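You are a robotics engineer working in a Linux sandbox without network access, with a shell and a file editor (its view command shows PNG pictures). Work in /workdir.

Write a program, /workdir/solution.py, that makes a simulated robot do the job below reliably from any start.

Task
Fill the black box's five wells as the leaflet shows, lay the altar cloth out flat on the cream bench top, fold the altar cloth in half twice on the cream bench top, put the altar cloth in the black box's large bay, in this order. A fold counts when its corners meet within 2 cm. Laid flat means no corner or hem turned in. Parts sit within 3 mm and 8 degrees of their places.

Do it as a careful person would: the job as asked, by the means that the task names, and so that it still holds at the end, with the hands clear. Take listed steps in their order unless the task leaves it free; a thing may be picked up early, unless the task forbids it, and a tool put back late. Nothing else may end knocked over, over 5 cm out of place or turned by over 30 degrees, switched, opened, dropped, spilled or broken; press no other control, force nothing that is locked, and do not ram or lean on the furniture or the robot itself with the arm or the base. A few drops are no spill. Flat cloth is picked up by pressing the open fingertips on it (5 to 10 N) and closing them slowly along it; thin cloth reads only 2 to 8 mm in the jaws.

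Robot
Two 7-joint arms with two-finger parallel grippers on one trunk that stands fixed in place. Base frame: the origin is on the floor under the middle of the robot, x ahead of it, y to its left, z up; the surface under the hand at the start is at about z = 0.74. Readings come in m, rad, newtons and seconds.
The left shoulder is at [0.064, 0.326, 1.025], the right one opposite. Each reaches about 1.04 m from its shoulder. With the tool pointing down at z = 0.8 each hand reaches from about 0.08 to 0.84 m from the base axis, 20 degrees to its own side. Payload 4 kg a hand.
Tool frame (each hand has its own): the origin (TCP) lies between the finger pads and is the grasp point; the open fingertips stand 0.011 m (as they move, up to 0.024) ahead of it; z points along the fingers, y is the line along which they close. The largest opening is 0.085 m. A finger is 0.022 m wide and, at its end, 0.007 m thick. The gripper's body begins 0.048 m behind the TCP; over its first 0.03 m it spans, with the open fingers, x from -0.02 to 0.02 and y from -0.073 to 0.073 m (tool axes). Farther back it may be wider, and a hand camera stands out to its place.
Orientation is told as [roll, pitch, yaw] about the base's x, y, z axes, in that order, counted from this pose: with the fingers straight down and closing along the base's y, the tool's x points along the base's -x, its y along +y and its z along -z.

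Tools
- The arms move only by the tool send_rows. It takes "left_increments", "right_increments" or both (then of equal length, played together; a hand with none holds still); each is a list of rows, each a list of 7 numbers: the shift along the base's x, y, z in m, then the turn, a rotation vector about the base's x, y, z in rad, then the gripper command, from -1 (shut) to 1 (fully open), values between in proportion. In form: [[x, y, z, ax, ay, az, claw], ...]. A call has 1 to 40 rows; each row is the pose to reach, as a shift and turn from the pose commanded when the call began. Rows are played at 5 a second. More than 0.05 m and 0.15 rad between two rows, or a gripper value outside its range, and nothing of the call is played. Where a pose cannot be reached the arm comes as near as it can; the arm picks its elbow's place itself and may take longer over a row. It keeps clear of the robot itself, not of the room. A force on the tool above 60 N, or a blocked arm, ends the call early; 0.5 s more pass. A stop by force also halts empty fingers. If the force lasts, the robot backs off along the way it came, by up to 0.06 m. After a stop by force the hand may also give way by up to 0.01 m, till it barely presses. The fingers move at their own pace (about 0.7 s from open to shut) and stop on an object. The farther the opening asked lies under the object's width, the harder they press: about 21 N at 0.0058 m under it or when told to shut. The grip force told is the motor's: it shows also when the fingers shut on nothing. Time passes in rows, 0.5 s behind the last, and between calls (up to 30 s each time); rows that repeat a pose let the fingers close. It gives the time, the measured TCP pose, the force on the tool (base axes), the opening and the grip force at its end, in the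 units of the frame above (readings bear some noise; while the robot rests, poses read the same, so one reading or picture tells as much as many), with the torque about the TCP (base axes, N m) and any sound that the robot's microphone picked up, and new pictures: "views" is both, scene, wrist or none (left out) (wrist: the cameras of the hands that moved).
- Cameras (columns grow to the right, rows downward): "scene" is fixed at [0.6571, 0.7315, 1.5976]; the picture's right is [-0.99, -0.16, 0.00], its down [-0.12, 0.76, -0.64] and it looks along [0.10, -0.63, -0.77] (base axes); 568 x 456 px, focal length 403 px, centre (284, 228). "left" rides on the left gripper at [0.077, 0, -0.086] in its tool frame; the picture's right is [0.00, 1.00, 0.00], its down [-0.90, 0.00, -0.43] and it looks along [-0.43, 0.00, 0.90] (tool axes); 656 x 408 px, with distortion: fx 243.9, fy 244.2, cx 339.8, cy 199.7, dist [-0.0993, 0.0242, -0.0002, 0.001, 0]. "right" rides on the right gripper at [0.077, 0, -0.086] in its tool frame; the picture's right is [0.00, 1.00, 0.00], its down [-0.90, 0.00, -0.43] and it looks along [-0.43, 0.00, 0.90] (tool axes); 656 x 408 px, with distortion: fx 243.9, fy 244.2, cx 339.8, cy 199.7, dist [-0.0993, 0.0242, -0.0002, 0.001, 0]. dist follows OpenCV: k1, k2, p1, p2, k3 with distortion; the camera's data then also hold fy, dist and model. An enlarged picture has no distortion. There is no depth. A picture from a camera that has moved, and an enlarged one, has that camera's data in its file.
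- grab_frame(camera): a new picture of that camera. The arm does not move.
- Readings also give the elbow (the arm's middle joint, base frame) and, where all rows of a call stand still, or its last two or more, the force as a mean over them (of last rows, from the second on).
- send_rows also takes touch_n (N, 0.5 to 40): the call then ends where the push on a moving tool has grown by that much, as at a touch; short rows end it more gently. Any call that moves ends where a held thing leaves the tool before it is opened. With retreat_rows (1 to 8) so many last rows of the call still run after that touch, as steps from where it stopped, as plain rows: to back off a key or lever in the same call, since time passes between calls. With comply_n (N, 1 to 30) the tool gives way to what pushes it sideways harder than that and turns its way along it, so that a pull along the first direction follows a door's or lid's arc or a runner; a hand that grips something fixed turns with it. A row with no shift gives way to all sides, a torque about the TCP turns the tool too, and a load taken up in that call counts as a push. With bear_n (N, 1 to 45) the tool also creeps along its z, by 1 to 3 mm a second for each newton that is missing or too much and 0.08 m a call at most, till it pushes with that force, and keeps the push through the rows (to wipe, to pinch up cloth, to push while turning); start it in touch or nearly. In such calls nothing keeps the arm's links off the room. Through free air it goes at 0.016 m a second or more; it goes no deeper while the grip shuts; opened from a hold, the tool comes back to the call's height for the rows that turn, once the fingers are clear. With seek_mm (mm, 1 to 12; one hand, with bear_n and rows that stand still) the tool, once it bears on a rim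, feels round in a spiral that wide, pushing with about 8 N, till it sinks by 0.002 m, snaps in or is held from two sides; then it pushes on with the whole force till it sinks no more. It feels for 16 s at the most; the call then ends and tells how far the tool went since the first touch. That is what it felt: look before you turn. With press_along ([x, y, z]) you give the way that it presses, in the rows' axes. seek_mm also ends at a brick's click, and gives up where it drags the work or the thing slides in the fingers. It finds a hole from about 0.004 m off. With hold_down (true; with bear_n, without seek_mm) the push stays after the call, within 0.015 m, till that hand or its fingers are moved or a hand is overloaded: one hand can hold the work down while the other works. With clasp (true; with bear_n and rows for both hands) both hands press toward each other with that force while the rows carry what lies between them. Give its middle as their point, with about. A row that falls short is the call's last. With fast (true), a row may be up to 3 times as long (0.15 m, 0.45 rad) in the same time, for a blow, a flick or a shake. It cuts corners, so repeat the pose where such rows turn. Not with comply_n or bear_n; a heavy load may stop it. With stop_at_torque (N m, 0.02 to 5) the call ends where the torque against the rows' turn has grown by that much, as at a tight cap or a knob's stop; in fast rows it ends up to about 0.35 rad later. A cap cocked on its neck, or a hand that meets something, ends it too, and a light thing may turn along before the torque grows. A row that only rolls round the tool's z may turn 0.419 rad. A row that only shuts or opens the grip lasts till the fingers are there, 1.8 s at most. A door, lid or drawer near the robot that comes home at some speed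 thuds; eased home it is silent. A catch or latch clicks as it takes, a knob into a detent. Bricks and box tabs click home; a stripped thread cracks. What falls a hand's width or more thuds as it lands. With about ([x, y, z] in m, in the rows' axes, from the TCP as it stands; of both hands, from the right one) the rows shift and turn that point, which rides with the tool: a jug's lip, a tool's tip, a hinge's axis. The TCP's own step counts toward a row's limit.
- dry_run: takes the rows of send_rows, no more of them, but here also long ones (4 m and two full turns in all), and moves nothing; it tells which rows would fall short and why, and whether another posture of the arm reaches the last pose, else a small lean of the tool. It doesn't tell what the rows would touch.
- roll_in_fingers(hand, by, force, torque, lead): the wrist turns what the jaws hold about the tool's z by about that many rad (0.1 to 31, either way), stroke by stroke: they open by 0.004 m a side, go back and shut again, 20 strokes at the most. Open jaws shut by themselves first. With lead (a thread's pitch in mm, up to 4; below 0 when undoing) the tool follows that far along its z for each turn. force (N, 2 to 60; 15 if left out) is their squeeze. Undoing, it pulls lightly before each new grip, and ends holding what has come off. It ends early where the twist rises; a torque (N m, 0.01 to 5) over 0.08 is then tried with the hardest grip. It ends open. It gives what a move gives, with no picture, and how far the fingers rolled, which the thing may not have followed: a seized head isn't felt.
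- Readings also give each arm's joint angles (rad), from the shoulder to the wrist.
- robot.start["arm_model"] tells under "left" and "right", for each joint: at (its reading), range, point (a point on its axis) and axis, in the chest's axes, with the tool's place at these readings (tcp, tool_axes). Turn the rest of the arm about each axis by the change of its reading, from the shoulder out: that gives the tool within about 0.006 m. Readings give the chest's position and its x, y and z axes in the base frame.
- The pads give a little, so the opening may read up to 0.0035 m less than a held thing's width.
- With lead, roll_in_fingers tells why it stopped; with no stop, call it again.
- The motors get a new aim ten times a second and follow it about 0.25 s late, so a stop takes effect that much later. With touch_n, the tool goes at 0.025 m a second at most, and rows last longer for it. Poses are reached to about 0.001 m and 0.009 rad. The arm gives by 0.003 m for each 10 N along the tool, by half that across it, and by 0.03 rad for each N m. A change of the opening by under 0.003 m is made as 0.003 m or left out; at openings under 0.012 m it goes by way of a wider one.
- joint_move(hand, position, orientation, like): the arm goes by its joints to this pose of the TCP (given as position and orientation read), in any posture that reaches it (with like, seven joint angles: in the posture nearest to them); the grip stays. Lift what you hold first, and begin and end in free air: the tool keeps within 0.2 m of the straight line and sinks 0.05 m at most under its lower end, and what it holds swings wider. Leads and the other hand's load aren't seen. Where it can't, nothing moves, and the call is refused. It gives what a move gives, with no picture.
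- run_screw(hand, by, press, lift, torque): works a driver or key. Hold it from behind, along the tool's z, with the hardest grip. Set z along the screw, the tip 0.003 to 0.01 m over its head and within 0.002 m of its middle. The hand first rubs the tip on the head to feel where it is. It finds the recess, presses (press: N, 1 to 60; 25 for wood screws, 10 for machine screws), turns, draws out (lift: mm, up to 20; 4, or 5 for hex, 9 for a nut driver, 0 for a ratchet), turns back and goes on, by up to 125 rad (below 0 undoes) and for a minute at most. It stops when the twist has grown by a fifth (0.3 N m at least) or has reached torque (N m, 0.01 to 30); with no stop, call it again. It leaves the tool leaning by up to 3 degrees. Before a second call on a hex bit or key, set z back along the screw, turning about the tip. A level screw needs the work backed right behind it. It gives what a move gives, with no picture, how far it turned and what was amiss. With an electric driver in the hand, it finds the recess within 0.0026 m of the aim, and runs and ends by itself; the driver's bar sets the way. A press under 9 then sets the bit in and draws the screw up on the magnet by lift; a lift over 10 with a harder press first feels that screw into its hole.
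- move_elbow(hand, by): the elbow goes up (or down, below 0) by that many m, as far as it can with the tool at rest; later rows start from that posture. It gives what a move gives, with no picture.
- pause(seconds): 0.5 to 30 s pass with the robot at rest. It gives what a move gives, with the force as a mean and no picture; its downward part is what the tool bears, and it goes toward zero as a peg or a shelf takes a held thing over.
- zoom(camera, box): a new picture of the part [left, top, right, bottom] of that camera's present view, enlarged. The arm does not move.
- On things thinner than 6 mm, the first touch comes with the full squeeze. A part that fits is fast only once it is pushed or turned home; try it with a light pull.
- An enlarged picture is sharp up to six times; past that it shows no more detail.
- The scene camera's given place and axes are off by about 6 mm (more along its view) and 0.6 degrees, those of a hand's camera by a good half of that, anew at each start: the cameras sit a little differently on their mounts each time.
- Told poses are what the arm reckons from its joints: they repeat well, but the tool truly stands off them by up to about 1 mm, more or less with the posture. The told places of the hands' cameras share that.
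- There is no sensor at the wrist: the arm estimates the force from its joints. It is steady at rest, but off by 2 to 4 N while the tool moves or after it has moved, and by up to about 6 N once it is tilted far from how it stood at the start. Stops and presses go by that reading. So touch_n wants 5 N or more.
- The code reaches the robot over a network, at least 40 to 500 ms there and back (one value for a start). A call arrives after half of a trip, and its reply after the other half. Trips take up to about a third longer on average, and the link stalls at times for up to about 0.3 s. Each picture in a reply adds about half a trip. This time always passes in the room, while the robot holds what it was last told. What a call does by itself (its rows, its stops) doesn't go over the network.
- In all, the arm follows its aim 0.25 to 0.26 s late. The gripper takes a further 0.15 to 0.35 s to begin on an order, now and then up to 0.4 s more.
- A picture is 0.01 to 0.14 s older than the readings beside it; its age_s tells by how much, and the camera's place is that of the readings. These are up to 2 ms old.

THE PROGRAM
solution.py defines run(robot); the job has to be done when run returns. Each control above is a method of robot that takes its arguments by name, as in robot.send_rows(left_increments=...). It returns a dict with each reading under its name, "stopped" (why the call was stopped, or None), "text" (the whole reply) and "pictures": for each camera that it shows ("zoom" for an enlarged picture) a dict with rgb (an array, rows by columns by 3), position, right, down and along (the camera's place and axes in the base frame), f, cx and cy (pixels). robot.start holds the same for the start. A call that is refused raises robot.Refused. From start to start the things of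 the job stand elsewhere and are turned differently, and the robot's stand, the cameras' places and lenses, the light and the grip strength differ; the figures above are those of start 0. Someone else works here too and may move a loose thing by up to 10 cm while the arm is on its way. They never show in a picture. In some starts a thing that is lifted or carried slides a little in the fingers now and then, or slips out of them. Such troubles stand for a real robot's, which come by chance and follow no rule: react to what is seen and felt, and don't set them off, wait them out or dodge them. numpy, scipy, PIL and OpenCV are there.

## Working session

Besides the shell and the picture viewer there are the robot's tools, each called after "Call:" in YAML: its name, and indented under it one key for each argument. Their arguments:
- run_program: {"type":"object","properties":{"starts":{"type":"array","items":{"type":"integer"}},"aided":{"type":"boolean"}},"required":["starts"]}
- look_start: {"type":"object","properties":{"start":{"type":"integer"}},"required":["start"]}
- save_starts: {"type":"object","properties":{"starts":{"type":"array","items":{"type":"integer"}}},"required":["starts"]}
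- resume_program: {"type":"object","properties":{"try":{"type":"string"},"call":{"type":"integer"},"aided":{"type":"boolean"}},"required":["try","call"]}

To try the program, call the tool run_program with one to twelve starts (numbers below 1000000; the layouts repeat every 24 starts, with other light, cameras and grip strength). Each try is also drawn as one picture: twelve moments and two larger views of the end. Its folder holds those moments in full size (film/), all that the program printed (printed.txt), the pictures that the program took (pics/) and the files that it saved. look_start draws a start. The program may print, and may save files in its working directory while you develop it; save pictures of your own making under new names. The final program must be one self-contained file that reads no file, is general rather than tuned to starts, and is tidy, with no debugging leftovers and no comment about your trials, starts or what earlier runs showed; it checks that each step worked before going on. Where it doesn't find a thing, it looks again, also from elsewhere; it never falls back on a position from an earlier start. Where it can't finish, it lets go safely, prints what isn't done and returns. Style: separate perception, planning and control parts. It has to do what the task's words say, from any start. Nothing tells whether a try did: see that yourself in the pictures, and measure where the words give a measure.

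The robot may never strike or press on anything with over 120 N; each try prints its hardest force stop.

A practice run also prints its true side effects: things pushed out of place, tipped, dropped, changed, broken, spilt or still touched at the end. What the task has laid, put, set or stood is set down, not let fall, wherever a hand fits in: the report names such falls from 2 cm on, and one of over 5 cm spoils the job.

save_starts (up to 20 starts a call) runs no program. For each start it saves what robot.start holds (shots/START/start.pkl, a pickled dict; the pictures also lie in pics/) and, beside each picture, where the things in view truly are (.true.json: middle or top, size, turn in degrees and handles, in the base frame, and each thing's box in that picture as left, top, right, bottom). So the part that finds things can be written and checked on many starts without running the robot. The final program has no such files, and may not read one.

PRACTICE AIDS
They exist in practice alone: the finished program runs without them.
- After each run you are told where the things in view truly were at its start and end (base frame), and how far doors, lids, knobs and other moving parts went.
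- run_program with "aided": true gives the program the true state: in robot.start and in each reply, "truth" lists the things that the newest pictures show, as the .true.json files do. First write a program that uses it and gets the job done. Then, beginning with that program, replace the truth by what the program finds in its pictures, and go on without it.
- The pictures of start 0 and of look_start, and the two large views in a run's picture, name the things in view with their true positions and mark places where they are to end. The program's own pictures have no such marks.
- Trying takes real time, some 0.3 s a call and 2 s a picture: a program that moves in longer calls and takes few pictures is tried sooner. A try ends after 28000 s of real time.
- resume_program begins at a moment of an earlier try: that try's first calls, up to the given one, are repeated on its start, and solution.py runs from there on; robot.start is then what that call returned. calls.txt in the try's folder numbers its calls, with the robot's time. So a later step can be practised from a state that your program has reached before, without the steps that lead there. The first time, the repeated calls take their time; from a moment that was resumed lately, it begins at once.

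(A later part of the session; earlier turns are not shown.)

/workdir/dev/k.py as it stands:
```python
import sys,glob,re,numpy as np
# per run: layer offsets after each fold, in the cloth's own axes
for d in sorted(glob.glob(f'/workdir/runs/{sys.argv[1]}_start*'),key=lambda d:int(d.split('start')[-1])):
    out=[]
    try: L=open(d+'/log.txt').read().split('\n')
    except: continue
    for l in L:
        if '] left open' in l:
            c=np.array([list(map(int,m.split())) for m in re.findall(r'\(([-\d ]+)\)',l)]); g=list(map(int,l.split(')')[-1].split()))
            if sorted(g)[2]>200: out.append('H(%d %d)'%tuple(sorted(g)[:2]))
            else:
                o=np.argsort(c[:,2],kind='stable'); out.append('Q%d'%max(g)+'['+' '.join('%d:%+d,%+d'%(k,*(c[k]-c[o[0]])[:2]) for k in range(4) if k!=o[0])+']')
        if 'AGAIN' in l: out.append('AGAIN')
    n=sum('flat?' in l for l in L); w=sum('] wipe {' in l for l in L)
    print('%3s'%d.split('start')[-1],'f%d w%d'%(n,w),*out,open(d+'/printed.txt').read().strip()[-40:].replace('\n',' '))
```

Call:
run_program:
  starts: [16,40,1,3,9,14,11,12,13,17,20,23]
  aided: true

```text
start 16: the program ran to its end; ended at 360 s after 156 calls; force stops 0; side effects: none; picture: runs/113_start16/film.png
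truly, at the start (base frame, m): altar kit box middle [0.387, -0.71, 0.757], turned -116.0 degrees; votive candle middle [0.175, -0.656, 0.769], turned -153.0 degrees; moon oil bottle middle [0.322, -0.527, 0.779], turned -107.0 degrees; rose salt jar middle [0.191, -0.828, 0.771], turned -146.0 degrees; jade point middle [0.23, -0.593, 0.776], turned -116.0 degrees; incense tube middle [0.154, -0.755, 0.772], turned -102.0 degrees; altar cloth middle [0.761, -0.267, 0.761], its own corners [[0.743, -0.145, 0.742], [0.652, -0.262, 0.741], [0.655, -0.333, 0.741], [0.869, -0.331, 0.741]], 33% lying open; cream bench top top [0.672, -0.601, 0.74], turned 135.0 degrees; black box's large bay top [0.399, -0.687, 0.744], turned 154.0 degrees
truly, at the end (base frame, m): altar kit box middle [0.389, -0.71, 0.757], turned -116.0 degrees; votive candle middle [0.416, -0.84, 0.781], turned -153.0 degrees; moon oil bottle middle [0.378, -0.822, 0.791], turned 113.0 degrees; rose salt jar middle [0.341, -0.803, 0.783], turned -146.0 degrees; jade point middle [0.305, -0.786, 0.788], turned -145.0 degrees; incense tube middle [0.27, -0.768, 0.784], turned -102.0 degrees; altar cloth middle [0.401, -0.686, 0.748], its own corners [[0.301, -0.723, 0.747], [0.304, -0.722, 0.748], [0.305, -0.72, 0.753], [0.303, -0.721, 0.745]], 27% lying open; cream bench top top [0.672, -0.601, 0.74], turned 135.0 degrees; black box's large bay top [0.401, -0.687, 0.744], turned 154.0 degrees
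The job is done.

start 40: the program ran to its end; ended at 480 s after 195 calls; force stops 0; side effects: ak cloth is still touched; picture: runs/113_start40/film.png
truly, at the start (base frame, m): altar kit box middle [0.387, -0.71, 0.757], turned -116.0 degrees; votive candle middle [0.175, -0.656, 0.769], turned -153.0 degrees; moon oil bottle middle [0.322, -0.527, 0.779], turned -107.0 degrees; rose salt jar middle [0.191, -0.828, 0.771], turned -146.0 degrees; jade point middle [0.23, -0.593, 0.776], turned -116.0 degrees; incense tube middle [0.154, -0.755, 0.772], turned -102.0 degrees; altar cloth middle [0.761, -0.267, 0.761], its own corners [[0.743, -0.145, 0.742], [0.652, -0.262, 0.741], [0.655, -0.333, 0.741], [0.869, -0.331, 0.741]], 33% lying open; cream bench top top [0.672, -0.601, 0.74], turned 135.0 degrees; black box's large bay top [0.399, -0.687, 0.744], turned 154.0 degrees
truly, at the end (base frame, m): altar kit box middle [0.388, -0.708, 0.757], turned -116.0 degrees; votive candle middle [0.415, -0.839, 0.781], turned -152.0 degrees; moon oil bottle middle [0.377, -0.82, 0.791], turned 113.0 degrees; rose salt jar middle [0.34, -0.801, 0.783], turned -146.0 degrees; jade point middle [0.303, -0.784, 0.788], turned -146.0 degrees; incense tube middle [0.268, -0.766, 0.784], turned -102.0 degrees; altar cloth middle [1.048, 0.042, 1.056], its own corners [[1.073, 0.106, 0.867], [1.08, 0.014, 0.99], [1.013, -0.005, 1.147], [1.061, -0.01, 0.999]], 14% lying open; cream bench top top [0.672, -0.601, 0.74], turned 135.0 degrees

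start 1: the program ran to its end; ended at 378 s after 157 calls; force stops 0; side effects: none; picture: runs/113_start1/film.png
truly, at the start (base frame, m): altar kit box middle [0.777, -0.287, 0.757], turned -93.0 degrees; votive candle middle [0.584, -0.336, 0.769], turned -88.0 degrees; moon oil bottle middle [0.59, -0.274, 0.779], turned -99.0 degrees; rose salt jar middle [0.646, -0.513, 0.771], turned -117.0 degrees; jade point middle [0.601, -0.149, 0.776], turned -100.0 degrees; incense tube middle [0.605, -0.385, 0.772], turned -84.0 degrees; altar cloth middle [0.727, 0.349, 0.761], its own corners [[0.628, 0.423, 0.742], [0.646, 0.276, 0.741], [0.698, 0.228, 0.741], [0.849, 0.38, 0.741]], 33% lying open; cream bench top top [0.9, 0.05, 0.74], turned -180.0 degrees; black box's large bay top [0.778, -0.261, 0.744], turned 177.0 degrees
truly, at the end (base frame, m): altar kit box middle [0.777, -0.287, 0.757], turned -93.0 degrees; votive candle middle [0.851, -0.396, 0.781], turned 2.0 degrees; moon oil bottle middle [0.81, -0.394, 0.791], turned -100.0 degrees; rose salt jar middle [0.769, -0.391, 0.783], turned -117.0 degrees; jade point middle [0.728, -0.389, 0.788], turned -123.0 degrees; incense tube middle [0.688, -0.387, 0.784], turned -83.0 degrees; altar cloth middle [0.776, -0.259, 0.747], its own corners [[0.7, -0.334, 0.747], [0.704, -0.332, 0.748], [0.703, -0.327, 0.754], [0.702, -0.331, 0.745]], 27% lying open; cream bench top top [0.9, 0.05, 0.74], turned -180.0 degrees; black box's large bay top [0.778, -0.261, 0.744], turned 177.0 degrees
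The job is done.

start 3: the program ran to its end; ended at 352 s after 164 calls; force stops 0; side effects: none; picture: runs/113_start3/film.png
truly, at the start (base frame, m): altar kit box middle [0.769, -0.378, 0.757], turned -93.0 degrees; votive candle middle [0.592, -0.322, 0.769], turned -90.0 degrees; moon oil bottle middle [0.654, -0.118, 0.779], turned -130.0 degrees; rose salt jar middle [0.582, -0.438, 0.771], turned -107.0 degrees; jade point middle [0.616, -0.261, 0.776], turned -88.0 degrees; incense tube middle [0.617, -0.381, 0.772], turned -115.0 degrees; altar cloth middle [0.727, 0.349, 0.761], its own corners [[0.628, 0.423, 0.742], [0.646, 0.276, 0.741], [0.698, 0.228, 0.741], [0.849, 0.38, 0.741]], 33% lying open; cream bench top top [0.9, 0.05, 0.74], turned -180.0 degrees; black box's large bay top [0.77, -0.352, 0.744], turned 177.0 degrees
truly, at the end (base frame, m): altar kit box middle [0.769, -0.377, 0.757], turned -93.0 degrees; votive candle middle [0.844, -0.487, 0.781], turned -90.0 degrees; moon oil bottle middle [0.802, -0.484, 0.791], turned -130.0 degrees; rose salt jar middle [0.761, -0.482, 0.783], turned -107.0 degrees; jade point middle [0.72, -0.479, 0.788], turned -62.0 degrees; incense tube middle [0.681, -0.478, 0.784], turned -114.0 degrees; altar cloth middle [0.774, -0.357, 0.748], its own corners [[0.704, -0.435, 0.747], [0.694, -0.422, 0.745], [0.702, -0.425, 0.753], [0.698, -0.427, 0.745]], 27% lying open; cream bench top top [0.9, 0.05, 0.74], turned -180.0 degrees; black box's large bay top [0.771, -0.351, 0.744], turned 177.0 degrees
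The job is done.

start 9: the program ran to its end; ended at 332 s after 157 calls; force stops 0; side effects: none; picture: runs/113_start9/film.png
truly, at the start (base frame, m): altar kit box middle [0.701, -0.363, 0.757], turned -89.0 degrees; votive candle middle [0.539, -0.362, 0.769], turned -97.0 degrees; moon oil bottle middle [0.569, -0.167, 0.779], turned -83.0 degrees; rose salt jar middle [0.67, -0.577, 0.771], turned -113.0 degrees; jade point middle [0.536, -0.31, 0.776], turned -61.0 degrees; incense tube middle [0.542, -0.476, 0.772], turned -73.0 degrees; altar cloth middle [0.677, 0.299, 0.761], its own corners [[0.578, 0.373, 0.742], [0.596, 0.225, 0.741], [0.648, 0.178, 0.741], [0.799, 0.33, 0.741]], 33% lying open; cream bench top top [0.85, 0.0, 0.74], turned 180.0 degrees; black box's large bay top [0.701, -0.337, 0.744], turned -179.0 degrees
truly, at the end (base frame, m): altar kit box middle [0.702, -0.361, 0.757], turned -90.0 degrees; votive candle middle [0.784, -0.465, 0.781], turned -147.0 degrees; moon oil bottle middle [0.742, -0.465, 0.791], turned -83.0 degrees; rose salt jar middle [0.701, -0.466, 0.783], turned -113.0 degrees; jade point middle [0.66, -0.466, 0.788], turned -59.0 degrees; incense tube middle [0.621, -0.466, 0.784], turned -74.0 degrees; altar cloth middle [0.701, -0.335, 0.748], its own corners [[0.632, -0.414, 0.746], [0.634, -0.412, 0.748], [0.633, -0.409, 0.753], [0.634, -0.415, 0.745]], 27% lying open; cream bench top top [0.85, 0.0, 0.74], turned 180.0 degrees; black box's large bay top [0.702, -0.335, 0.744], turned -180.0 degrees
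The job is done.

start 14: the program ran to its end; ended at 399 s after 201 calls; force stops 0; side effects: none; picture: runs/113_start14/film.png
truly, at the start (base frame, m): altar kit box middle [0.767, -0.223, 0.757], turned -98.0 degrees; votive candle middle [0.586, -0.327, 0.769], turned -82.0 degrees; moon oil bottle middle [0.587, -0.146, 0.779], turned -82.0 degrees; rose salt jar middle [0.693, -0.415, 0.771], turned -111.0 degrees; jade point middle [0.6, -0.27, 0.776], turned -71.0 degrees; incense tube middle [0.718, -0.508, 0.772], turned -73.0 degrees; altar cloth middle [0.727, 0.349, 0.761], its own corners [[0.628, 0.423, 0.742], [0.646, 0.276, 0.741], [0.698, 0.228, 0.741], [0.849, 0.38, 0.741]], 33% lying open; cream bench top top [0.9, 0.05, 0.74], turned -180.0 degrees; black box's large bay top [0.771, -0.197, 0.744], turned 172.0 degrees
truly, at the end (base frame, m): altar kit box middle [0.77, -0.22, 0.757], turned -99.0 degrees; votive candle middle [0.834, -0.337, 0.781], turned -103.0 degrees; moon oil bottle middle [0.792, -0.33, 0.791], turned -84.0 degrees; rose salt jar middle [0.752, -0.323, 0.783], turned -112.0 degrees; jade point middle [0.711, -0.317, 0.788], turned -69.0 degrees; incense tube middle [0.673, -0.311, 0.784], turned -74.0 degrees; altar cloth middle [0.782, -0.194, 0.748], its own corners [[0.689, -0.251, 0.746], [0.697, -0.255, 0.747], [0.716, -0.257, 0.754], [0.687, -0.243, 0.745]], 27% lying open; cream bench top top [0.9, 0.05, 0.74], turned -180.0 degrees; black box's large bay top [0.774, -0.195, 0.744], turned 171.0 degrees
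The job is done.

start 11: the program ran to its end; ended at 405 s after 198 calls; force stops 0; side effects: none; picture: runs/113_start11/film.png
truly, at the start (base frame, m): altar kit box middle [0.762, -0.319, 0.757], turned -83.0 degrees; votive candle middle [0.548, -0.337, 0.769], turned -104.0 degrees; moon oil bottle middle [0.566, -0.14, 0.779], turned -123.0 degrees; rose salt jar middle [0.679, -0.601, 0.771], turned -96.0 degrees; jade point middle [0.598, -0.425, 0.776], turned -93.0 degrees; incense tube middle [0.544, -0.468, 0.772], turned -76.0 degrees; altar cloth middle [0.677, 0.299, 0.761], its own corners [[0.578, 0.373, 0.742], [0.596, 0.225, 0.741], [0.648, 0.178, 0.741], [0.799, 0.33, 0.741]], 33% lying open; cream bench top top [0.85, 0.0, 0.74], turned 180.0 degrees; black box's large bay top [0.76, -0.293, 0.744], turned -173.0 degrees
truly, at the end (base frame, m): altar kit box middle [0.763, -0.318, 0.757], turned -83.0 degrees; votive candle middle [0.856, -0.412, 0.781], turned -103.0 degrees; moon oil bottle middle [0.814, -0.418, 0.791], turned -122.0 degrees; rose salt jar middle [0.773, -0.422, 0.783], turned 172.0 degrees; jade point middle [0.733, -0.427, 0.788], turned -53.0 degrees; incense tube middle [0.694, -0.431, 0.784], turned -77.0 degrees; altar cloth middle [0.757, -0.294, 0.748], its own corners [[0.699, -0.379, 0.746], [0.697, -0.376, 0.747], [0.693, -0.37, 0.751], [0.702, -0.382, 0.745]], 27% lying open; cream bench top top [0.85, 0.0, 0.74], turned 180.0 degrees; black box's large bay top [0.76, -0.292, 0.744], turned -173.0 degrees
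The job is done.

start 12: the program ran to its end; ended at 322 s after 166 calls; force stops 0; side effects: none; picture: runs/113_start12/film.png
truly, at the start (base frame, m): altar kit box middle [0.708, -0.308, 0.757], turned -96.0 degrees; votive candle middle [0.548, -0.38, 0.769], turned -100.0 degrees; moon oil bottle middle [0.54, -0.161, 0.779], turned -94.0 degrees; rose salt jar middle [0.545, -0.505, 0.771], turned -97.0 degrees; jade point middle [0.548, -0.328, 0.776], turned -66.0 degrees; incense tube middle [0.619, -0.515, 0.772], turned -119.0 degrees; altar cloth middle [0.677, 0.299, 0.761], its own corners [[0.578, 0.373, 0.742], [0.596, 0.225, 0.741], [0.648, 0.178, 0.741], [0.799, 0.33, 0.741]], 33% lying open; cream bench top top [0.85, 0.0, 0.74], turned 180.0 degrees; black box's large bay top [0.711, -0.282, 0.744], turned 174.0 degrees
truly, at the end (base frame, m): altar kit box middle [0.708, -0.31, 0.757], turned -96.0 degrees; votive candle middle [0.778, -0.423, 0.781], turned -151.0 degrees; moon oil bottle middle [0.736, -0.419, 0.791], turned -87.0 degrees; rose salt jar middle [0.694, -0.414, 0.783], turned -102.0 degrees; jade point middle [0.654, -0.409, 0.788], turned -66.0 degrees; incense tube middle [0.615, -0.405, 0.784], turned -120.0 degrees; altar cloth middle [0.705, -0.283, 0.748], its own corners [[0.626, -0.354, 0.747], [0.629, -0.354, 0.748], [0.629, -0.346, 0.752], [0.625, -0.356, 0.745]], 27% lying open; cream bench top top [0.85, 0.0, 0.74], turned 180.0 degrees; black box's large bay top [0.711, -0.284, 0.744], turned 174.0 degrees
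The job is done.

start 13: the program ran to its end; ended at 326 s after 158 calls; force stops 0; side effects: none; picture: runs/113_start13/film.png
truly, at the start (base frame, m): altar kit box middle [0.752, -0.389, 0.757], turned -93.0 degrees; votive candle middle [0.594, -0.416, 0.769], turned -94.0 degrees; moon oil bottle middle [0.585, -0.331, 0.779], turned -83.0 degrees; rose salt jar middle [0.548, -0.54, 0.771], turned -105.0 degrees; jade point middle [0.651, -0.203, 0.776], turned -63.0 degrees; incense tube middle [0.542, -0.44, 0.772], turned -104.0 degrees; altar cloth middle [0.677, 0.299, 0.761], its own corners [[0.578, 0.373, 0.742], [0.596, 0.225, 0.741], [0.648, 0.178, 0.741], [0.799, 0.33, 0.741]], 33% lying open; cream bench top top [0.85, 0.0, 0.74], turned 180.0 degrees; black box's large bay top [0.753, -0.363, 0.744], turned 177.0 degrees
truly, at the end (base frame, m): altar kit box middle [0.753, -0.39, 0.757], turned -93.0 degrees; votive candle middle [0.829, -0.499, 0.781], turned -114.0 degrees; moon oil bottle middle [0.788, -0.497, 0.791], turned -83.0 degrees; rose salt jar middle [0.747, -0.495, 0.783], turned -105.0 degrees; jade point middle [0.706, -0.493, 0.788], turned -62.0 degrees; incense tube middle [0.666, -0.491, 0.784], turned -104.0 degrees; altar cloth middle [0.753, -0.364, 0.748], its own corners [[0.681, -0.442, 0.747], [0.683, -0.436, 0.748], [0.68, -0.432, 0.752], [0.684, -0.442, 0.745]], 26% lying open; cream bench top top [0.85, 0.0, 0.74], turned 180.0 degrees; black box's large bay top [0.754, -0.364, 0.744], turned 177.0 degrees
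The job is done.

start 17: the program ran to its end; ended at 405 s after 172 calls; force stops 0; side effects: none; picture: runs/113_start17/film.png
truly, at the start (base frame, m): altar kit box middle [0.752, -0.328, 0.757], turned -90.0 degrees; votive candle middle [0.605, -0.308, 0.769], turned -76.0 degrees; moon oil bottle middle [0.596, -0.243, 0.779], turned -86.0 degrees; rose salt jar middle [0.722, -0.507, 0.771], turned -51.0 degrees; jade point middle [0.658, -0.16, 0.776], turned -95.0 degrees; incense tube middle [0.607, -0.438, 0.772], turned -78.0 degrees; altar cloth middle [0.727, 0.349, 0.761], its own corners [[0.628, 0.423, 0.742], [0.646, 0.275, 0.741], [0.698, 0.228, 0.741], [0.849, 0.38, 0.741]], 33% lying open; cream bench top top [0.9, 0.05, 0.74], turned 180.0 degrees; black box's large bay top [0.752, -0.302, 0.744], turned 180.0 degrees
truly, at the end (base frame, m): altar kit box middle [0.755, -0.328, 0.757], turned -90.0 degrees; votive candle middle [0.836, -0.433, 0.781], turned -105.0 degrees; moon oil bottle middle [0.794, -0.433, 0.791], turned -86.0 degrees; rose salt jar middle [0.752, -0.432, 0.783], turned -51.0 degrees; jade point middle [0.712, -0.432, 0.788], turned -61.0 degrees; incense tube middle [0.673, -0.432, 0.784], turned -79.0 degrees; altar cloth middle [0.752, -0.305, 0.748], its own corners [[0.683, -0.385, 0.747], [0.682, -0.379, 0.748], [0.682, -0.374, 0.753], [0.682, -0.387, 0.745]], 26% lying open; cream bench top top [0.9, 0.05, 0.74], turned 180.0 degrees; black box's large bay top [0.755, -0.302, 0.744], turned 180.0 degrees
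The job is done.

start 20: the program ran to its end; ended at 350 s after 174 calls; force stops 0; side effects: none; picture: runs/113_start20/film.png
truly, at the start (base frame, m): altar kit box middle [0.765, -0.293, 0.757], turned -91.0 degrees; votive candle middle [0.615, -0.321, 0.769], turned -114.0 degrees; moon oil bottle middle [0.582, -0.135, 0.779], turned -119.0 degrees; rose salt jar middle [0.604, -0.476, 0.771], turned -101.0 degrees; jade point middle [0.593, -0.264, 0.776], turned -79.0 degrees; incense tube middle [0.589, -0.385, 0.772], turned -108.0 degrees; altar cloth middle [0.727, 0.349, 0.761], its own corners [[0.628, 0.423, 0.742], [0.646, 0.275, 0.741], [0.698, 0.228, 0.741], [0.849, 0.38, 0.741]], 33% lying open; cream bench top top [0.9, 0.05, 0.74], turned 180.0 degrees; black box's large bay top [0.765, -0.267, 0.744], turned 179.0 degrees
truly, at the end (base frame, m): altar kit box middle [0.765, -0.292, 0.757], turned -91.0 degrees; votive candle middle [0.843, -0.4, 0.781], turned -154.0 degrees; moon oil bottle middle [0.801, -0.398, 0.791], turned -120.0 degrees; rose salt jar middle [0.76, -0.397, 0.783], turned -101.0 degrees; jade point middle [0.719, -0.396, 0.788], turned -61.0 degrees; incense tube middle [0.68, -0.396, 0.784], turned -107.0 degrees; altar cloth middle [0.762, -0.271, 0.748], its own corners [[0.689, -0.347, 0.747], [0.691, -0.341, 0.749], [0.692, -0.335, 0.751], [0.686, -0.348, 0.745]], 27% lying open; cream bench top top [0.9, 0.05, 0.74], turned 180.0 degrees; black box's large bay top [0.765, -0.266, 0.744], turned 179.0 degrees
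The job is done.

start 23: the program ran to its end; ended at 419 s after 170 calls; force stops 0; side effects: none; picture: runs/113_start23/film.png
truly, at the start (base frame, m): altar kit box middle [0.749, -0.297, 0.757], turned -95.0 degrees; votive candle middle [0.575, -0.327, 0.769], turned -93.0 degrees; moon oil bottle middle [0.652, -0.113, 0.779], turned -79.0 degrees; rose salt jar middle [0.708, -0.51, 0.771], turned -103.0 degrees; jade point middle [0.595, -0.278, 0.776], turned -70.0 degrees; incense tube middle [0.572, -0.376, 0.772], turned -98.0 degrees; altar cloth middle [0.727, 0.349, 0.761], its own corners [[0.628, 0.423, 0.742], [0.646, 0.275, 0.741], [0.698, 0.228, 0.741], [0.849, 0.38, 0.741]], 33% lying open; cream bench top top [0.9, 0.05, 0.74], turned 180.0 degrees; black box's large bay top [0.751, -0.271, 0.744], turned 175.0 degrees
truly, at the end (base frame, m): altar kit box middle [0.749, -0.297, 0.757], turned -95.0 degrees; votive candle middle [0.82, -0.409, 0.781], turned -178.0 degrees; moon oil bottle middle [0.778, -0.406, 0.791], turned -79.0 degrees; rose salt jar middle [0.737, -0.402, 0.783], turned -106.0 degrees; jade point middle [0.696, -0.398, 0.788], turned -66.0 degrees; incense tube middle [0.657, -0.394, 0.784], turned -98.0 degrees; altar cloth middle [0.745, -0.271, 0.747], its own corners [[0.671, -0.347, 0.746], [0.672, -0.34, 0.748], [0.674, -0.339, 0.754], [0.669, -0.344, 0.745]], 27% lying open; cream bench top top [0.9, 0.05, 0.74], turned 180.0 degrees; black box's large bay top [0.751, -0.271, 0.744], turned 175.0 degrees
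The job is done.
```

```bash
cd /workdir && python3 dev/k.py 113; python3 dev/f1.py 113; python3 dev/f2.py 113; for s in 14 40; do echo == $s; sed -n '/carry first_fold \[/,$p' runs/113_start$s/log.txt | cut -c1-210 | head -42; done
```

```text
  1 f3 w5 H(11 12) Q9[0:+6,-3 1:+7,-1 2:+5,+0] Q10[0:-2,-3 1:+2,-1 2:+1,+4] The job is done.
  3 f4 w6 H(13 20) Q19[0:+11,+15 2:+5,+8 3:+0,+9] Q17[0:+10,-13 2:+8,-3 3:+4,-5] The job is done.
  9 f3 w5 H(7 10) Q10[0:+3,-3 1:+5,-2 2:+4,-2] Q10[0:-2,+1 1:+0,+3 2:-1,+6] The job is done.
 11 f3 w5 H(8 11) Q11[0:+3,-4 1:+3,-3 2:-1,-7] Q16[0:-3,+3 1:-5,+6 2:-9,+12] The job is done.
 12 f4 w6 H(3 12) Q10[0:+0,+1 1:+4,+3 2:-1,+2] Q13[0:+1,+2 1:+4,+2 2:+4,+10] The job is done.
 13 f3 w5 H(8 11) Q9[0:+4,-3 1:+2,-3 2:-1,-7] Q13[0:-3,+0 1:-1,+6 2:-4,+10] The job is done.
 14 f4 w6 H(12 26) Q34[0:+10,+4 1:+15,+8 2:+19,+27] Q33[0:+2,-8 1:+10,-12 2:+29,-14] The job is done.
 16 f3 w5 H(12 14) Q12[0:+5,-7 1:+7,-5 2:+8,-5] Q8[0:-2,-2 1:+1,-1 2:+2,+1] The job is done.
 17 f3 w5 H(7 11) Q7[0:+2,+0 1:+1,-3 2:-1,-1] Q15[0:+1,+2 1:+0,+8 2:+0,+13] The job is done.
 20 f5 w7 H(5 6) Q9[0:-1,+3 1:-5,+0 2:-7,+1] Q16[0:+3,+1 1:+5,+7 2:+6,+13] The job is done.
 23 f3 w5 H(12 14) Q10[0:+7,-1 1:+2,-1 2:+4,+3] Q12[0:+2,-3 1:+3,+4 2:+5,+5] The job is done.
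 40 f11 w1 
113/1   own01 ov27 hem 309>303>315 | lowx  -3, -2 -80,-85 -79,-82 -79,-82 | lowy -5,-4 | held -122,-118 z41,43 | dx  +3, +2 dy +10, +6 z 3,11 top 0.751
113/3   own01 ov27 hem 312>303>312 | lowx  -2, -4 -76,-86 -73,-87 -73,-87 | lowy -9,-8 | held -121,-114 z40,47 | dx  -6,+10 dy +11,+13 z 4,12 top 0.76
113/9   own01 ov27 hem 311>302>314 | lowx  -2, -2 -56,-59 -53,-53 -53,-53 | lowy -2,-1 | held -94,-91 z44,38 | dx  +4, -1 dy  +6, +2 z 3,11 top 0.751
113/11  own01 ov29 hem 312>302>312 | lowx  -2, -3 -56,-57 -56,-54 -56,-54 | lowy -1,-1 | held -95,-94 z43,41 | dx  +3, -2 dy  +4, +3 z 7,11 top 0.751
113/12  own01 ov30 hem 310>302>312 | lowx  -1, -2 -54,-61 -50,-59 -50,-59 | lowy -4,-3 | held -94,-93 z43,45 | dx  -1, +3 dy  +1, +2 z 4,12 top 0.752
113/13  own01 ov27 hem 312>302>313 | lowx  -3, -1 -55,-52 -54,-51 -54,-51 | lowy -2,-1 | held -95,-93 z40,47 | dx  +3, -4 dy  +7, +2 z 3,11 top 0.752
113/14  own01 ov26 hem 308>304>311 | lowx  -2, -2 -103,-116 -97,-122 -97,-123 | lowy -14,-16 | held -147,-140 z40,41 | dx  -5,+22 dy +11,+11 z 3, 9 top 0.76
113/16  own12 ov29 hem 303>313> 46 | lowx -11, -1 +20,-79 +100,-77 +144,-76 | lowy -136,+75 | held -91,-291 z41,1 | dx -215,-214 dy -227,-225 z11, 1 top 0.751
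113/17  own01 ov26 hem 309>304>314 | lowx  -2, -2 -81,-84 -78,-81 -78,-82 | lowy +1,+1 | held -119,-116 z44,41 | dx  +4, +3 dy  +5, +3 z 3,11 top 0.751
113/20  own01 ov26 hem 310>306>321 | lowx  -3, -5 -78,-87 -78,-82 -78,-82 | lowy -7,-3 | held -122,-116 z38,40 | dx  -4, +3 dy  +1, +0 z 4, 6 top 0.751
113/23  own01 ov25 hem 310>302>314 | lowx  -4, -3 -79,-85 -87,-83 -87,-83 | lowy -5,-5 | held -120,-116 z38,41 | dx  +0, +5 dy +12, +9 z 3,11 top 0.751
113/1   3012 l ov27 pre far  +9, -3 near  -1, +0 | low  -2, +0 -81, -2 -81, -2 | held -82, +7 z24 -100, +4 z42 | end  +6, -3  +7, -1  +5, +0 top 0.756
113/3   3012 l ov28 pre far +11, +6 near  +7, -8 | low  +0, +0 -79, +5 -79, +5 | held -81, +6 z20 -96,+10 z43 | end +11, +6  +0, -9  +5, -1 top 0.765
113/9   3012 l ov26 pre far  +5, -4 near  -4, +2 | low  +0, +0 -56, -3 -57, -3 | held -63, +0 z30 -88, -2 z45 | end  +3, -3  +5, -2  +4, -2 top 0.759
113/11  3012 l ov29 pre far  +3, -3 near  -4, +4 | low  +0, +0 -56, -1 -57, -1 | held -62, +3 z27 -74, -5 z38 | end  +3, -4  +3, -3  -1, -7 top 0.758
113/12  3012 l ov29 pre far  +1, +0 near  -8, +1 | low  +0, +0 -58, -2 -58, -2 | held -68, +5 z34 -82, +3 z40 | end  +0, +1  +4, +3  -1, +2 top 0.76
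113/13  3012 l ov29 pre far  +6, -3 near  -4, +6 | low  +0, +0 -55, +2 -55, +2 | held -61, +7 z28 -68, -2 z35 | end  +4, -3  +2, -3  -1, -7 top 0.763
113/14  3012 l ov30 pre far +11, +4 near  +3,-22 | low  +0, +0 -90, -5 -90, -4 | held -82,+10 z26 -128,+32 z47 | end +10, +4 +15, +8 +19,+27 top 0.768
113/16  3012 r ov26 pre far  +7, -9 near  +1, -1 | low  -2, +2 -40,+37 -40,+37 | held -31,+43 z26 -42,+50 z42 | end  +5, -7  +7, -5  +8, -5 top 0.758
113/17  3012 l ov28 pre far  +4, +0 near  -3, +1 | low  +0, +0 -81, -7 -81, -7 | held -92, -3 z32 -106, -6 z41 | end  +2, +0  +1, -3  -1, -1 top 0.758
113/20  3012 l ov30 pre far  +1, +3 near  -2, -2 | low  -1, +0 -81, -2 -81, -2 | held -99, +1 z32 -111, +2 z39 | end  -1, +3  -5, +0  -7, +1 top 0.76
113/23  3012 l ov26 pre far +10, -1 near  +1, -3 | low  -1, -1 -78, -2 -78, -2 | held -81, +6 z25 -93, +6 z40 | end  +7, -1  +2, -1  +4, +3 top 0.762
== 14
[250.2] carry first_fold ['left', 'right'] [[-0.025, 0.2741], [-0.0273, -0.0388], [0.2862, -0.0202], [0.2856, 0.292]]
[261.3] flap [('left', 0.0021, ([ 0.7, -0.3,  2.2])), ('right', 0.0021, ([ 1.7, -0.4,  2.6]))]
[261.3]  open 0.98 top 0.761 (510 269 15) (516 -35 21) (826 -22 1) (824 289 1) 304 430 315 311 447 311
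[265.0] lifted True open 0.57 top 0.893 (548 275 153) (555 -38 148) (712 -36 1) (723 274 1) 313 383 232 215 384 310
[265.0] [([ 0. , -0.4,  0.1]), ([-1.2, -0.2, -1.1])]
[267.8] laid True open 0.48 top 0.781 (679 284 40) (688 -27 41) (706 -37 1) (729 274 1) 311 324 64 45 306 312
[267.8] [([ 0.3, -0.3,  3.1]), ([-1.6, -0.8, -0.6])]
[280.8] left open 0.52 top 0.76 (724 285 3) (727 -26 9) (705 -37 1) (729 274 1) 311 323 12 26 300 312
[284.8] survey open 0.52 top 0.76 (724 285 3) (727 -26 9) (705 -37 1) (729 274 1) 311 323 12 26 300 312
[284.8] neat? [0.3173, 0.1603, 0.3181, 0.1539] 0.0046 gaps [0.0, 0.0, 0.0, 0.0] [[0.5723, 0.2818], [0.5682, -0.0355], [0.7285, -0.032], [0.7261, 0.2861]]
[284.8] lines 0
[284.8] beyond [0.0125, 0.0107]
[284.8] carry second_fold None [[0.0326, 0.2819], [0.0286, -0.0354], [0.1889, -0.0319], [0.1865, 0.2862]]
[284.8] wipe {'left': ([0.649, 0.125], [0.669, 0.125])}
[298.8] wiped open 0.51 top 0.76 (827 46 3) (521 52 8) (515 74 -11) (817 42 1) 306 314 11 30 296 304
[299.9] stop stopped in row 3 (left hand): the held thing left the tool; the commanded pose is now the measured one []
[299.9] by way of rest True
[309.0] survey open 0.51 top 0.76 (828 45 3) (518 52 6) (515 74 -13) (817 41 1) 310 315 12 29 299 304
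[309.0] fit [0.6684, 0.1266, -0.0302] [0.0006, 0.0014, 0.0037]
[309.0] carry second_fold ['left'] [[0.2876, 0.1989], [-0.0295, 0.2117], [-0.0304, 0.0513], [0.2876, 0.045]]
[321.6] flap [('left', 0.0029, ([2.5, 0.3, 4.4]))]
[321.6]  open 0.51 top 0.766 (828 45 3) (514 52 9) (505 76 8) (817 41 1) 314 325 12 26 303 314
[325.5] lifted True open 0.31 top 0.89 (737 42 4) (575 51 140) (560 78 147) (727 38 1) 212 230 11 32 206 225
[325.5] [([ 0. , -0.1, -0.2])]
[327.9] laid True open 0.25 top 0.788 (737 40 4) (735 51 26) (689 73 47) (727 36 1) 25 72 11 55 30 70
[327.9] [([ 0.3, -0.5,  2.1])]
[336.8] left open 0.27 top 0.768 (737 41 2) (742 45 3) (746 64 11) (727 37 1) 6 26 11 21 17 34
[340.2] survey open 0.27 top 0.768 (737 41 2) (742 45 3) (746 64 11) (727 37 1) 6 26 11 21 17 34
[340.2] neat? [0.1621, 0.1716, 0.1612, 0.1579] 0.009 gaps [0.005, 0.0055] [[0.7461, 0.0387], [0.7642, 0.1998], [0.5929, 0.2091], [0.5885, 0.048]]
[340.2] lines 0
[340.2] beyond [0.0091]
[343.0] carry stow None [[0.2065, 0.0388], [0.2246, 0.1999], [0.0532, 0.2091], [0.0489, 0.048]]
[343.0] wipe {'left': ([0.673, 0.124], [0.609, 0.124])}
[356.1] wiped open 0.27 top 0.762 (509 131 -2) (510 126 -1) (520 111 10) (512 141 -4) 5 26 11 21 15 34
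[360.7] survey open 0.27 top 0.762 (507 133 -3) (508 127 -3) (517 112 9) (511 142 -4) 6 26 10 21 15 33
[360.7] fit [0.6151, 0.1288, -0.0104] [0.0014, 0.0047, 0.0086]
[360.7] carry stow ['right'] [[-0.0367, 0.1326], [0.0696, 0.0103], [0.1924, 0.1302], [0.0767, 0.2424]]
[370.7] flap [('right', 0.0044, ([ 1.8, -0.5,  7.3]))]
[370.7]  open 0.26 top 0.771 (509 133 29) (507 129 31) (517 113 26) (513 143 25) 5 22 11 20 16 30
[376.2] lifted True open 0.11 top 1.006 (816 -161 264) (819 -165 266) (833 -174 256) (812 -154 259) 5 23 9 19 15 29
[376.2] [([-2.2, -1.9, -0.2])]
[376.2] box seen Frame(origin=([ 0.77426452, -0.1942454 ,  0.745     ]), yaw=(-1.7273415776863137))
== 40
```

```bash
cd /workdir; wc -l src/*.py; cat runs/113_start40/log.txt | head -150
```

```text
    88 src/a_head.py
    68 src/b_reach.py
   123 src/c_control.py
   122 src/d_view.py
   224 src/e2_cloth.py
   359 src/e_kit.py
   556 src/f2_plan_cloth.py
   132 src/f_plan_kit.py
    40 src/g_eyes.py
   300 src/h_wells.py
   341 src/i_cloth.py
    47 src/j_run.py
    36 src/z_dev.py
  2436 total
[ 25.3] calib 3 [-0.0023, -0.0015, 0.0071, -0.0008, 0.0015, 0.0002] 0.0002
[ 25.3] noted {'jade': ([0.23, -0.589], np.True_, 0.0012), 'moon': ([0.323, -0.528], np.True_, 0.0008), 'rose': ([0.191, -0.827], np.True_, 0.0003), 'voti': ([0.175, -0.655], np.True_, 0.0004), 'ince': ([0.154, -0.754], np.True_, 0.0004)}
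[ 31.3] inspect votive candle [0.1746, -0.6552, 0.74] True -> ([0.175, -0.6553, 0.74], [0.0, 0.0, 1.0], 7e-05) TRUE [0.175, -0.656, 0.769] tilt 0 yaw -153.0 z [0.74, 0.798]
[ 34.8] take [0.0006, 0.0003, -0.0001] room 0.0262
[ 36.1] grip 0.0316
[ 42.9] insert 0 -0.0004 [-0.1, -0.1, 3.2] TRUE [0.414, -0.838, 0.781] tilt 0 yaw -152.0 z [0.752, 0.81]
[ 45.3] SEATED votive candle [0.4139, -0.8391, 0.752] TRUE [0.414, -0.839, 0.781] tilt 0 yaw -152.0 z [0.752, 0.81]
[ 50.8] inspect moon oil bottle [0.3226, -0.5277, 0.74] True -> ([0.3221, -0.5264, 0.74], [0.0, 0.0, 1.0], 0.00013) TRUE [0.322, -0.527, 0.779] tilt 0 yaw -107.0 z [0.74, 0.818]
[ 55.6] take [-0.0001, -0.0001, -0.0003] room 0.014
[ 57.0] grip 0.026
[ 68.0] insert 0 -0.0007 [-0.1, 1.7, 1.0] TRUE [0.377, -0.82, 0.791] tilt 0 yaw 113.0 z [0.752, 0.83]
[ 70.4] SEATED moon oil bottle [0.3769, -0.8188, 0.752] TRUE [0.377, -0.82, 0.791] tilt 0 yaw 113.0 z [0.752, 0.83]
[ 72.6] inspect rose salt jar [0.1908, -0.8267, 0.74] True -> ([0.191, -0.827, 0.74], [0.0, 0.0, 1.0], 6e-05) TRUE [0.191, -0.828, 0.771] tilt 0 yaw -146.0 z [0.74, 0.802]
[ 76.6] take [0.0001, -0.0001, 0.0007] room 0.0153
[ 77.8] grip 0.0296
[ 84.8] insert 0 0.0001 [-0.6, 1.2, 2.5] TRUE [0.34, -0.801, 0.783] tilt 0 yaw -146.0 z [0.752, 0.814]
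[ 87.1] SEATED rose salt jar [0.3398, -0.8007, 0.752] TRUE [0.34, -0.801, 0.783] tilt 0 yaw -146.0 z [0.752, 0.814]
[ 90.4] inspect jade point [0.2304, -0.589, 0.74] True -> ([0.2303, -0.5926, 0.74], [0.0, 0.0, 1.0], 0.00027) TRUE [0.23, -0.593, 0.776] tilt 0 yaw -116.0 z [0.74, 0.812]
[ 94.3] take [-0.0003, 0.001, 0.0002] room 0.056
[ 95.6] grip 0.024
[103.8] insert 0 -0.0002 [0.3, 0.3, 1.9] TRUE [0.303, -0.784, 0.788] tilt 0 yaw -146.0 z [0.752, 0.824]
[106.4] SEATED jade point [0.3036, -0.7826, 0.752] TRUE [0.303, -0.784, 0.788] tilt 0 yaw -146.0 z [0.752, 0.824]
[108.5] inspect incense tube [0.1538, -0.7544, 0.74] True -> ([0.1541, -0.7544, 0.74], [0.0, 0.0, 1.0], 7e-05) TRUE [0.154, -0.755, 0.772] tilt 0 yaw -102.0 z [0.74, 0.805]
[112.1] take [0.0004, 0.0003, 0.0003] room 0.0704
[113.4] grip 0.0252
[119.6] insert 0 -0.0 [-1.1, 0.8, 2.6] TRUE [0.268, -0.766, 0.785] tilt 0 yaw -102.0 z [0.752, 0.817]
[121.9] SEATED incense tube [0.2683, -0.7652, 0.752] TRUE [0.268, -0.766, 0.784] tilt 0 yaw -102.0 z [0.752, 0.817]
[124.2] check ['jade point', 'moon oil bottle', 'rose salt jar', 'incense tube', 'votive candle']
[129.7] edge Frame(origin=([ 0.37886453, -0.37660082,  0.        ]), yaw=(-0.7824017203218989)) Frame(origin=([ 0.37378835, -0.38806935,  0.        ]), yaw=(-0.8041409484279932))
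[135.9] survey open 0.33 top 0.812 (743 -145 2) (652 -262 1) (655 -333 1) (869 -331 1) 148 208 225 71 228 214
[135.9] flat? False 0.31 dep 0.066 (816 -385 m0.7) (867 -331 m0.9) (744 -145 m0.5) (653 -261 m0.9) (657 -331 m1.0)
[135.9] wipe {'right': ([0.685, -0.33], [0.542, -0.452])}
[146.1] wiped open 0.67 top 0.788 (770 -141 1) (596 -196 1) (525 -462 1) (802 -451 1) 182 404 312 275 328 277
[149.4] survey open 0.69 top 0.786 (769 -142 1) (595 -194 1) (524 -466 1) (801 -453 1) 182 406 313 281 331 277
[149.4] flat? False 0.65 dep 0.083 (768 -145 m1.0) (598 -194 m0.9) (526 -464 m0.8) (797 -451 m0.9)
[149.4] spread 0.245 {'left': ([0.622, -0.219], -0.8, (0.35)), 'right': ([0.554, -0.444], 0.62, (0.35))}
[170.0] eased [0.0032, 0.0028]
[173.6] stretched 0.241 [([-1.4, -3.3,  0.7]), ([ 0.4,  3.7, -1.6])] [0.0028, 0.0028]
[173.6]  open 0.64 top 0.852 (775 -155 1) (610 -197 80) (522 -449 112) (793 -470 1) 188 403 316 269 338 294
[179.7] hang open 0.16 top 1.074 (840 22 82) (828 -28 285) (1000 -224 295) (1044 -186 69) 209 363 292 261 344 233
[183.9] laid open 0.78 top 0.774 (750 -43 1) (606 -244 0) (753 -457 15) (972 -248 1) 247 414 302 259 366 303
[186.2] released open 0.81 top 0.774 (750 -43 1) (605 -244 1) (757 -465 15) (972 -248 1) 248 422 302 269 367 306
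[191.3] survey open 0.81 top 0.774 (750 -43 1) (605 -244 1) (757 -465 15) (972 -248 1) 248 422 302 269 367 306
[191.3] flat? False 0.79 dep 0.038 (969 -248 m0.9) (750 -44 m0.9) (593 -231 m0.5) (760 -471 m0.9)
[191.3] spread 0.245 {'right': ([0.934, -0.248], -0.02, (0.6)), 'left': ([0.754, -0.079], -1.45, (0.6))}
[211.1] eased [0.0024, 0.0032]
[214.4] stretched 0.2439 [([-0.7,  0.5,  0.8]), ([-0.4,  1.8, -0.9])] [0.0028, 0.0024]
[214.4]  open 0.72 top 0.855 (737 -54 114) (605 -229 1) (795 -437 10) (956 -240 83) 247 401 289 282 361 265
[219.0] hang open 0.18 top 1.079 (466 -344 322) (463 -412 92) (589 -579 44) (655 -561 291) 240 384 289 215 314 256
[223.3] laid open 0.78 top 0.777 (690 -127 26) (528 -305 1) (671 -524 7) (878 -327 1) 242 398 276 262 351 286
[225.6] released open 0.79 top 0.777 (706 -119 26) (528 -305 1) (671 -524 7) (888 -329 1) 259 407 279 262 361 292
[230.0] survey open 0.79 top 0.777 (706 -119 26) (528 -305 1) (671 -524 7) (888 -329 1) 259 407 279 262 361 292
[230.0] flat? False 0.77 dep 0.030 (886 -330 m0.8) (712 -114 m0.9) (670 -524 m1.0)
[230.0] spread 0.245 {'right': ([0.851, -0.331], 0.05, (0.35)), 'left': ([0.71, -0.149], -1.11, (0.6))}
[251.8] eased [0.0028, 0.0032]
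[255.3] stretched 0.2279 [([ 1.5, -1.4,  2.4]), ([-0.3,  2.5,  1.1])] [0.0028, 0.0028]
[255.3]  open 0.65 top 0.868 (716 -112 115) (548 -253 1) (704 -497 8) (859 -334 63) 247 400 269 290 327 232
[258.8] hang open 0.2 top 1.077 (489 -343 309) (478 -388 87) (627 -615 87) (630 -565 286) 227 377 264 272 307 205
[263.0] laid open 0.76 top 0.778 (713 -121 25) (529 -305 1) (715 -532 8) (872 -339 1) 261 411 271 294 345 249
[266.3] released open 0.79 top 0.773 (729 -119 14) (529 -305 1) (715 -532 9) (875 -341 1) 273 413 266 294 348 249
[270.1] survey open 0.79 top 0.773 (729 -119 14) (529 -305 1) (715 -532 9) (875 -341 1) 273 413 266 294 348 249
[270.1] flat? False 0.78 dep 0.016 (887 -336 m0.7) (716 -533 m1.0)
[291.6] eased [0.0024]
[297.0] hang open 0.11 top 1.204 (986 29 83) (1028 96 226) (995 -16 411) (1057 1 214) 163 331 152 219 100 207
[302.2] laid open 0.38 top 0.782 (915 -73 4) (889 -129 17) (674 -315 19) (870 -187 1) 63 342 123 284 63 235
[304.4] released open 0.39 top 0.782 (915 -73 4) (890 -129 17) (670 -317 1) (870 -187 1) 63 346 123 290 63 239
[306.4] survey open 0.39 top 0.782 (915 -73 4) (890 -129 17) (670 -317 1) (870 -187 1) 63 346 123 290 63 239
[306.4] flat? False 0.35 dep 0.080 (864 -18 m1.0) (677 -314 m0.8)
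[318.3] eased [0.0024]
[323.2] hang open 0.09 top 1.19 (714 -247 371) (722 -333 173) (653 -293 97) (685 -249 274) 216 284 101 110 136 185
[329.0] laid open 0.36 top 0.782 (993 41 1) (899 -159 3) (748 -210 6) (907 -70 1) 221 351 140 159 89 212
[333.5] released open 0.38 top 0.782 (973 58 1) (899 -159 3) (748 -211 7) (907 -71 1) 229 351 145 160 88 212
[335.5] released open 0.38 top 0.782 (973 58 1) (899 -159 3) (748 -211 7) (907 -71 1) 229 351 145 160 88 212
[339.4] survey open 0.38 top 0.782 (973 58 1) (899 -159 3) (748 -211 7) (907 -71 1) 229 351 145 160 88 212
[339.4] flat? False 0.35 dep 0.052 (750 -209 m1.0) (1028 3 m0.2)
[350.2] eased [0.0024]
[355.8] hang open 0.12 top 1.201 (1094 66 89) (1013 99 207) (1014 -5 423) (990 110 222) 147 351 174 240 30 233
[361.7] laid open 0.31 top 0.78 (985 -11 4) (832 -106 1) (705 -296 32) (830 -110 1) 180 401 184 231 4 226
[363.9] released open 0.34 top 0.778 (986 -11 5) (832 -106 1) (714 -314 10) (830 -110 1) 181 407 185 239 4 235
[366.0] survey open 0.34 top 0.778 (986 -11 5) (832 -106 1) (714 -314 10) (830 -110 1) 181 407 185 239 4 235
[366.0] flat? False 0.29 dep 0.433 (993 10 m0.4) (713 -306 m0.8)
[381.9] eased [0.0036]
[387.7] hang open 0.11 top 1.211 (1106 46 118) (1044 81 256) (1029 -9 418) (1052 68 209) 155 315 108 186 49 224
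[393.5] laid open 0.35 top 0.782 (1024 -69 5) (879 -94 20) (709 -308 19) (889 -78 19) 148 396 136 273 19 292
[395.9] released open 0.37 top 0.781 (1024 -69 6) (880 -94 19) (698 -309 1) (889 -78 18) 147 405 136 282 18 300
[398.1] survey open 0.37 top 0.781 (1024 -69 6) (880 -94 19) (698 -309 1) (889 -78 18) 147 405 136 282 18 300
[398.1] flat? False 0.34 dep 0.055 (1051 -66 m0.3) (702 -299 m0.6)
[409.5] eased [0.0028]
[415.6] hang open 0.11 top 1.205 (1092 58 113) (1021 48 253) (1019 -3 409) (1030 65 204) 157 311 110 164 53 216
[421.5] laid open 0.33 top 0.785 (1014 -62 6) (835 -105 13) (709 -306 20) (843 -83 3) 184 391 172 237 25 261
[423.7] released open 0.34 top 0.785 (1014 -62 5) (835 -105 12) (697 -304 19) (843 -82 2) 184 399 172 242 26 266
[425.7] survey open 0.34 top 0.785 (1014 -62 5) (835 -105 12) (697 -304 19) (843 -82 2) 184 399 172 242 26 266
[425.7] flat? False 0.31 dep 0.056 (1040 -58 m0.3) (964 -65 m0.6) (702 -298 m0.7)
[442.1] eased [0.0036]
[448.3] hang open 0.11 top 1.211 (1053 105 121) (1025 8 259) (1021 -11 413) (1008 11 233) 171 316 153 155 31 182
[454.1] laid open 0.37 top 0.794 (904 22 10) (846 -132 12) (703 -308 25) (868 -183 1) 165 387 208 227 57 208
[456.2] released open 0.4 top 0.794 (905 21 12) (846 -131 12) (690 -302 14) (868 -183 1) 163 388 208 231 58 215
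[458.4] survey open 0.4 top 0.794 (905 21 12) (846 -131 12) (690 -302 14) (868 -183 1) 163 388 208 231 58 215
[458.4] flat? False 0.37 dep 0.070 (890 25 m0.4) (698 -300 m0.8) (948 -14 m1.0)
[474.1] eased [0.0028]
```

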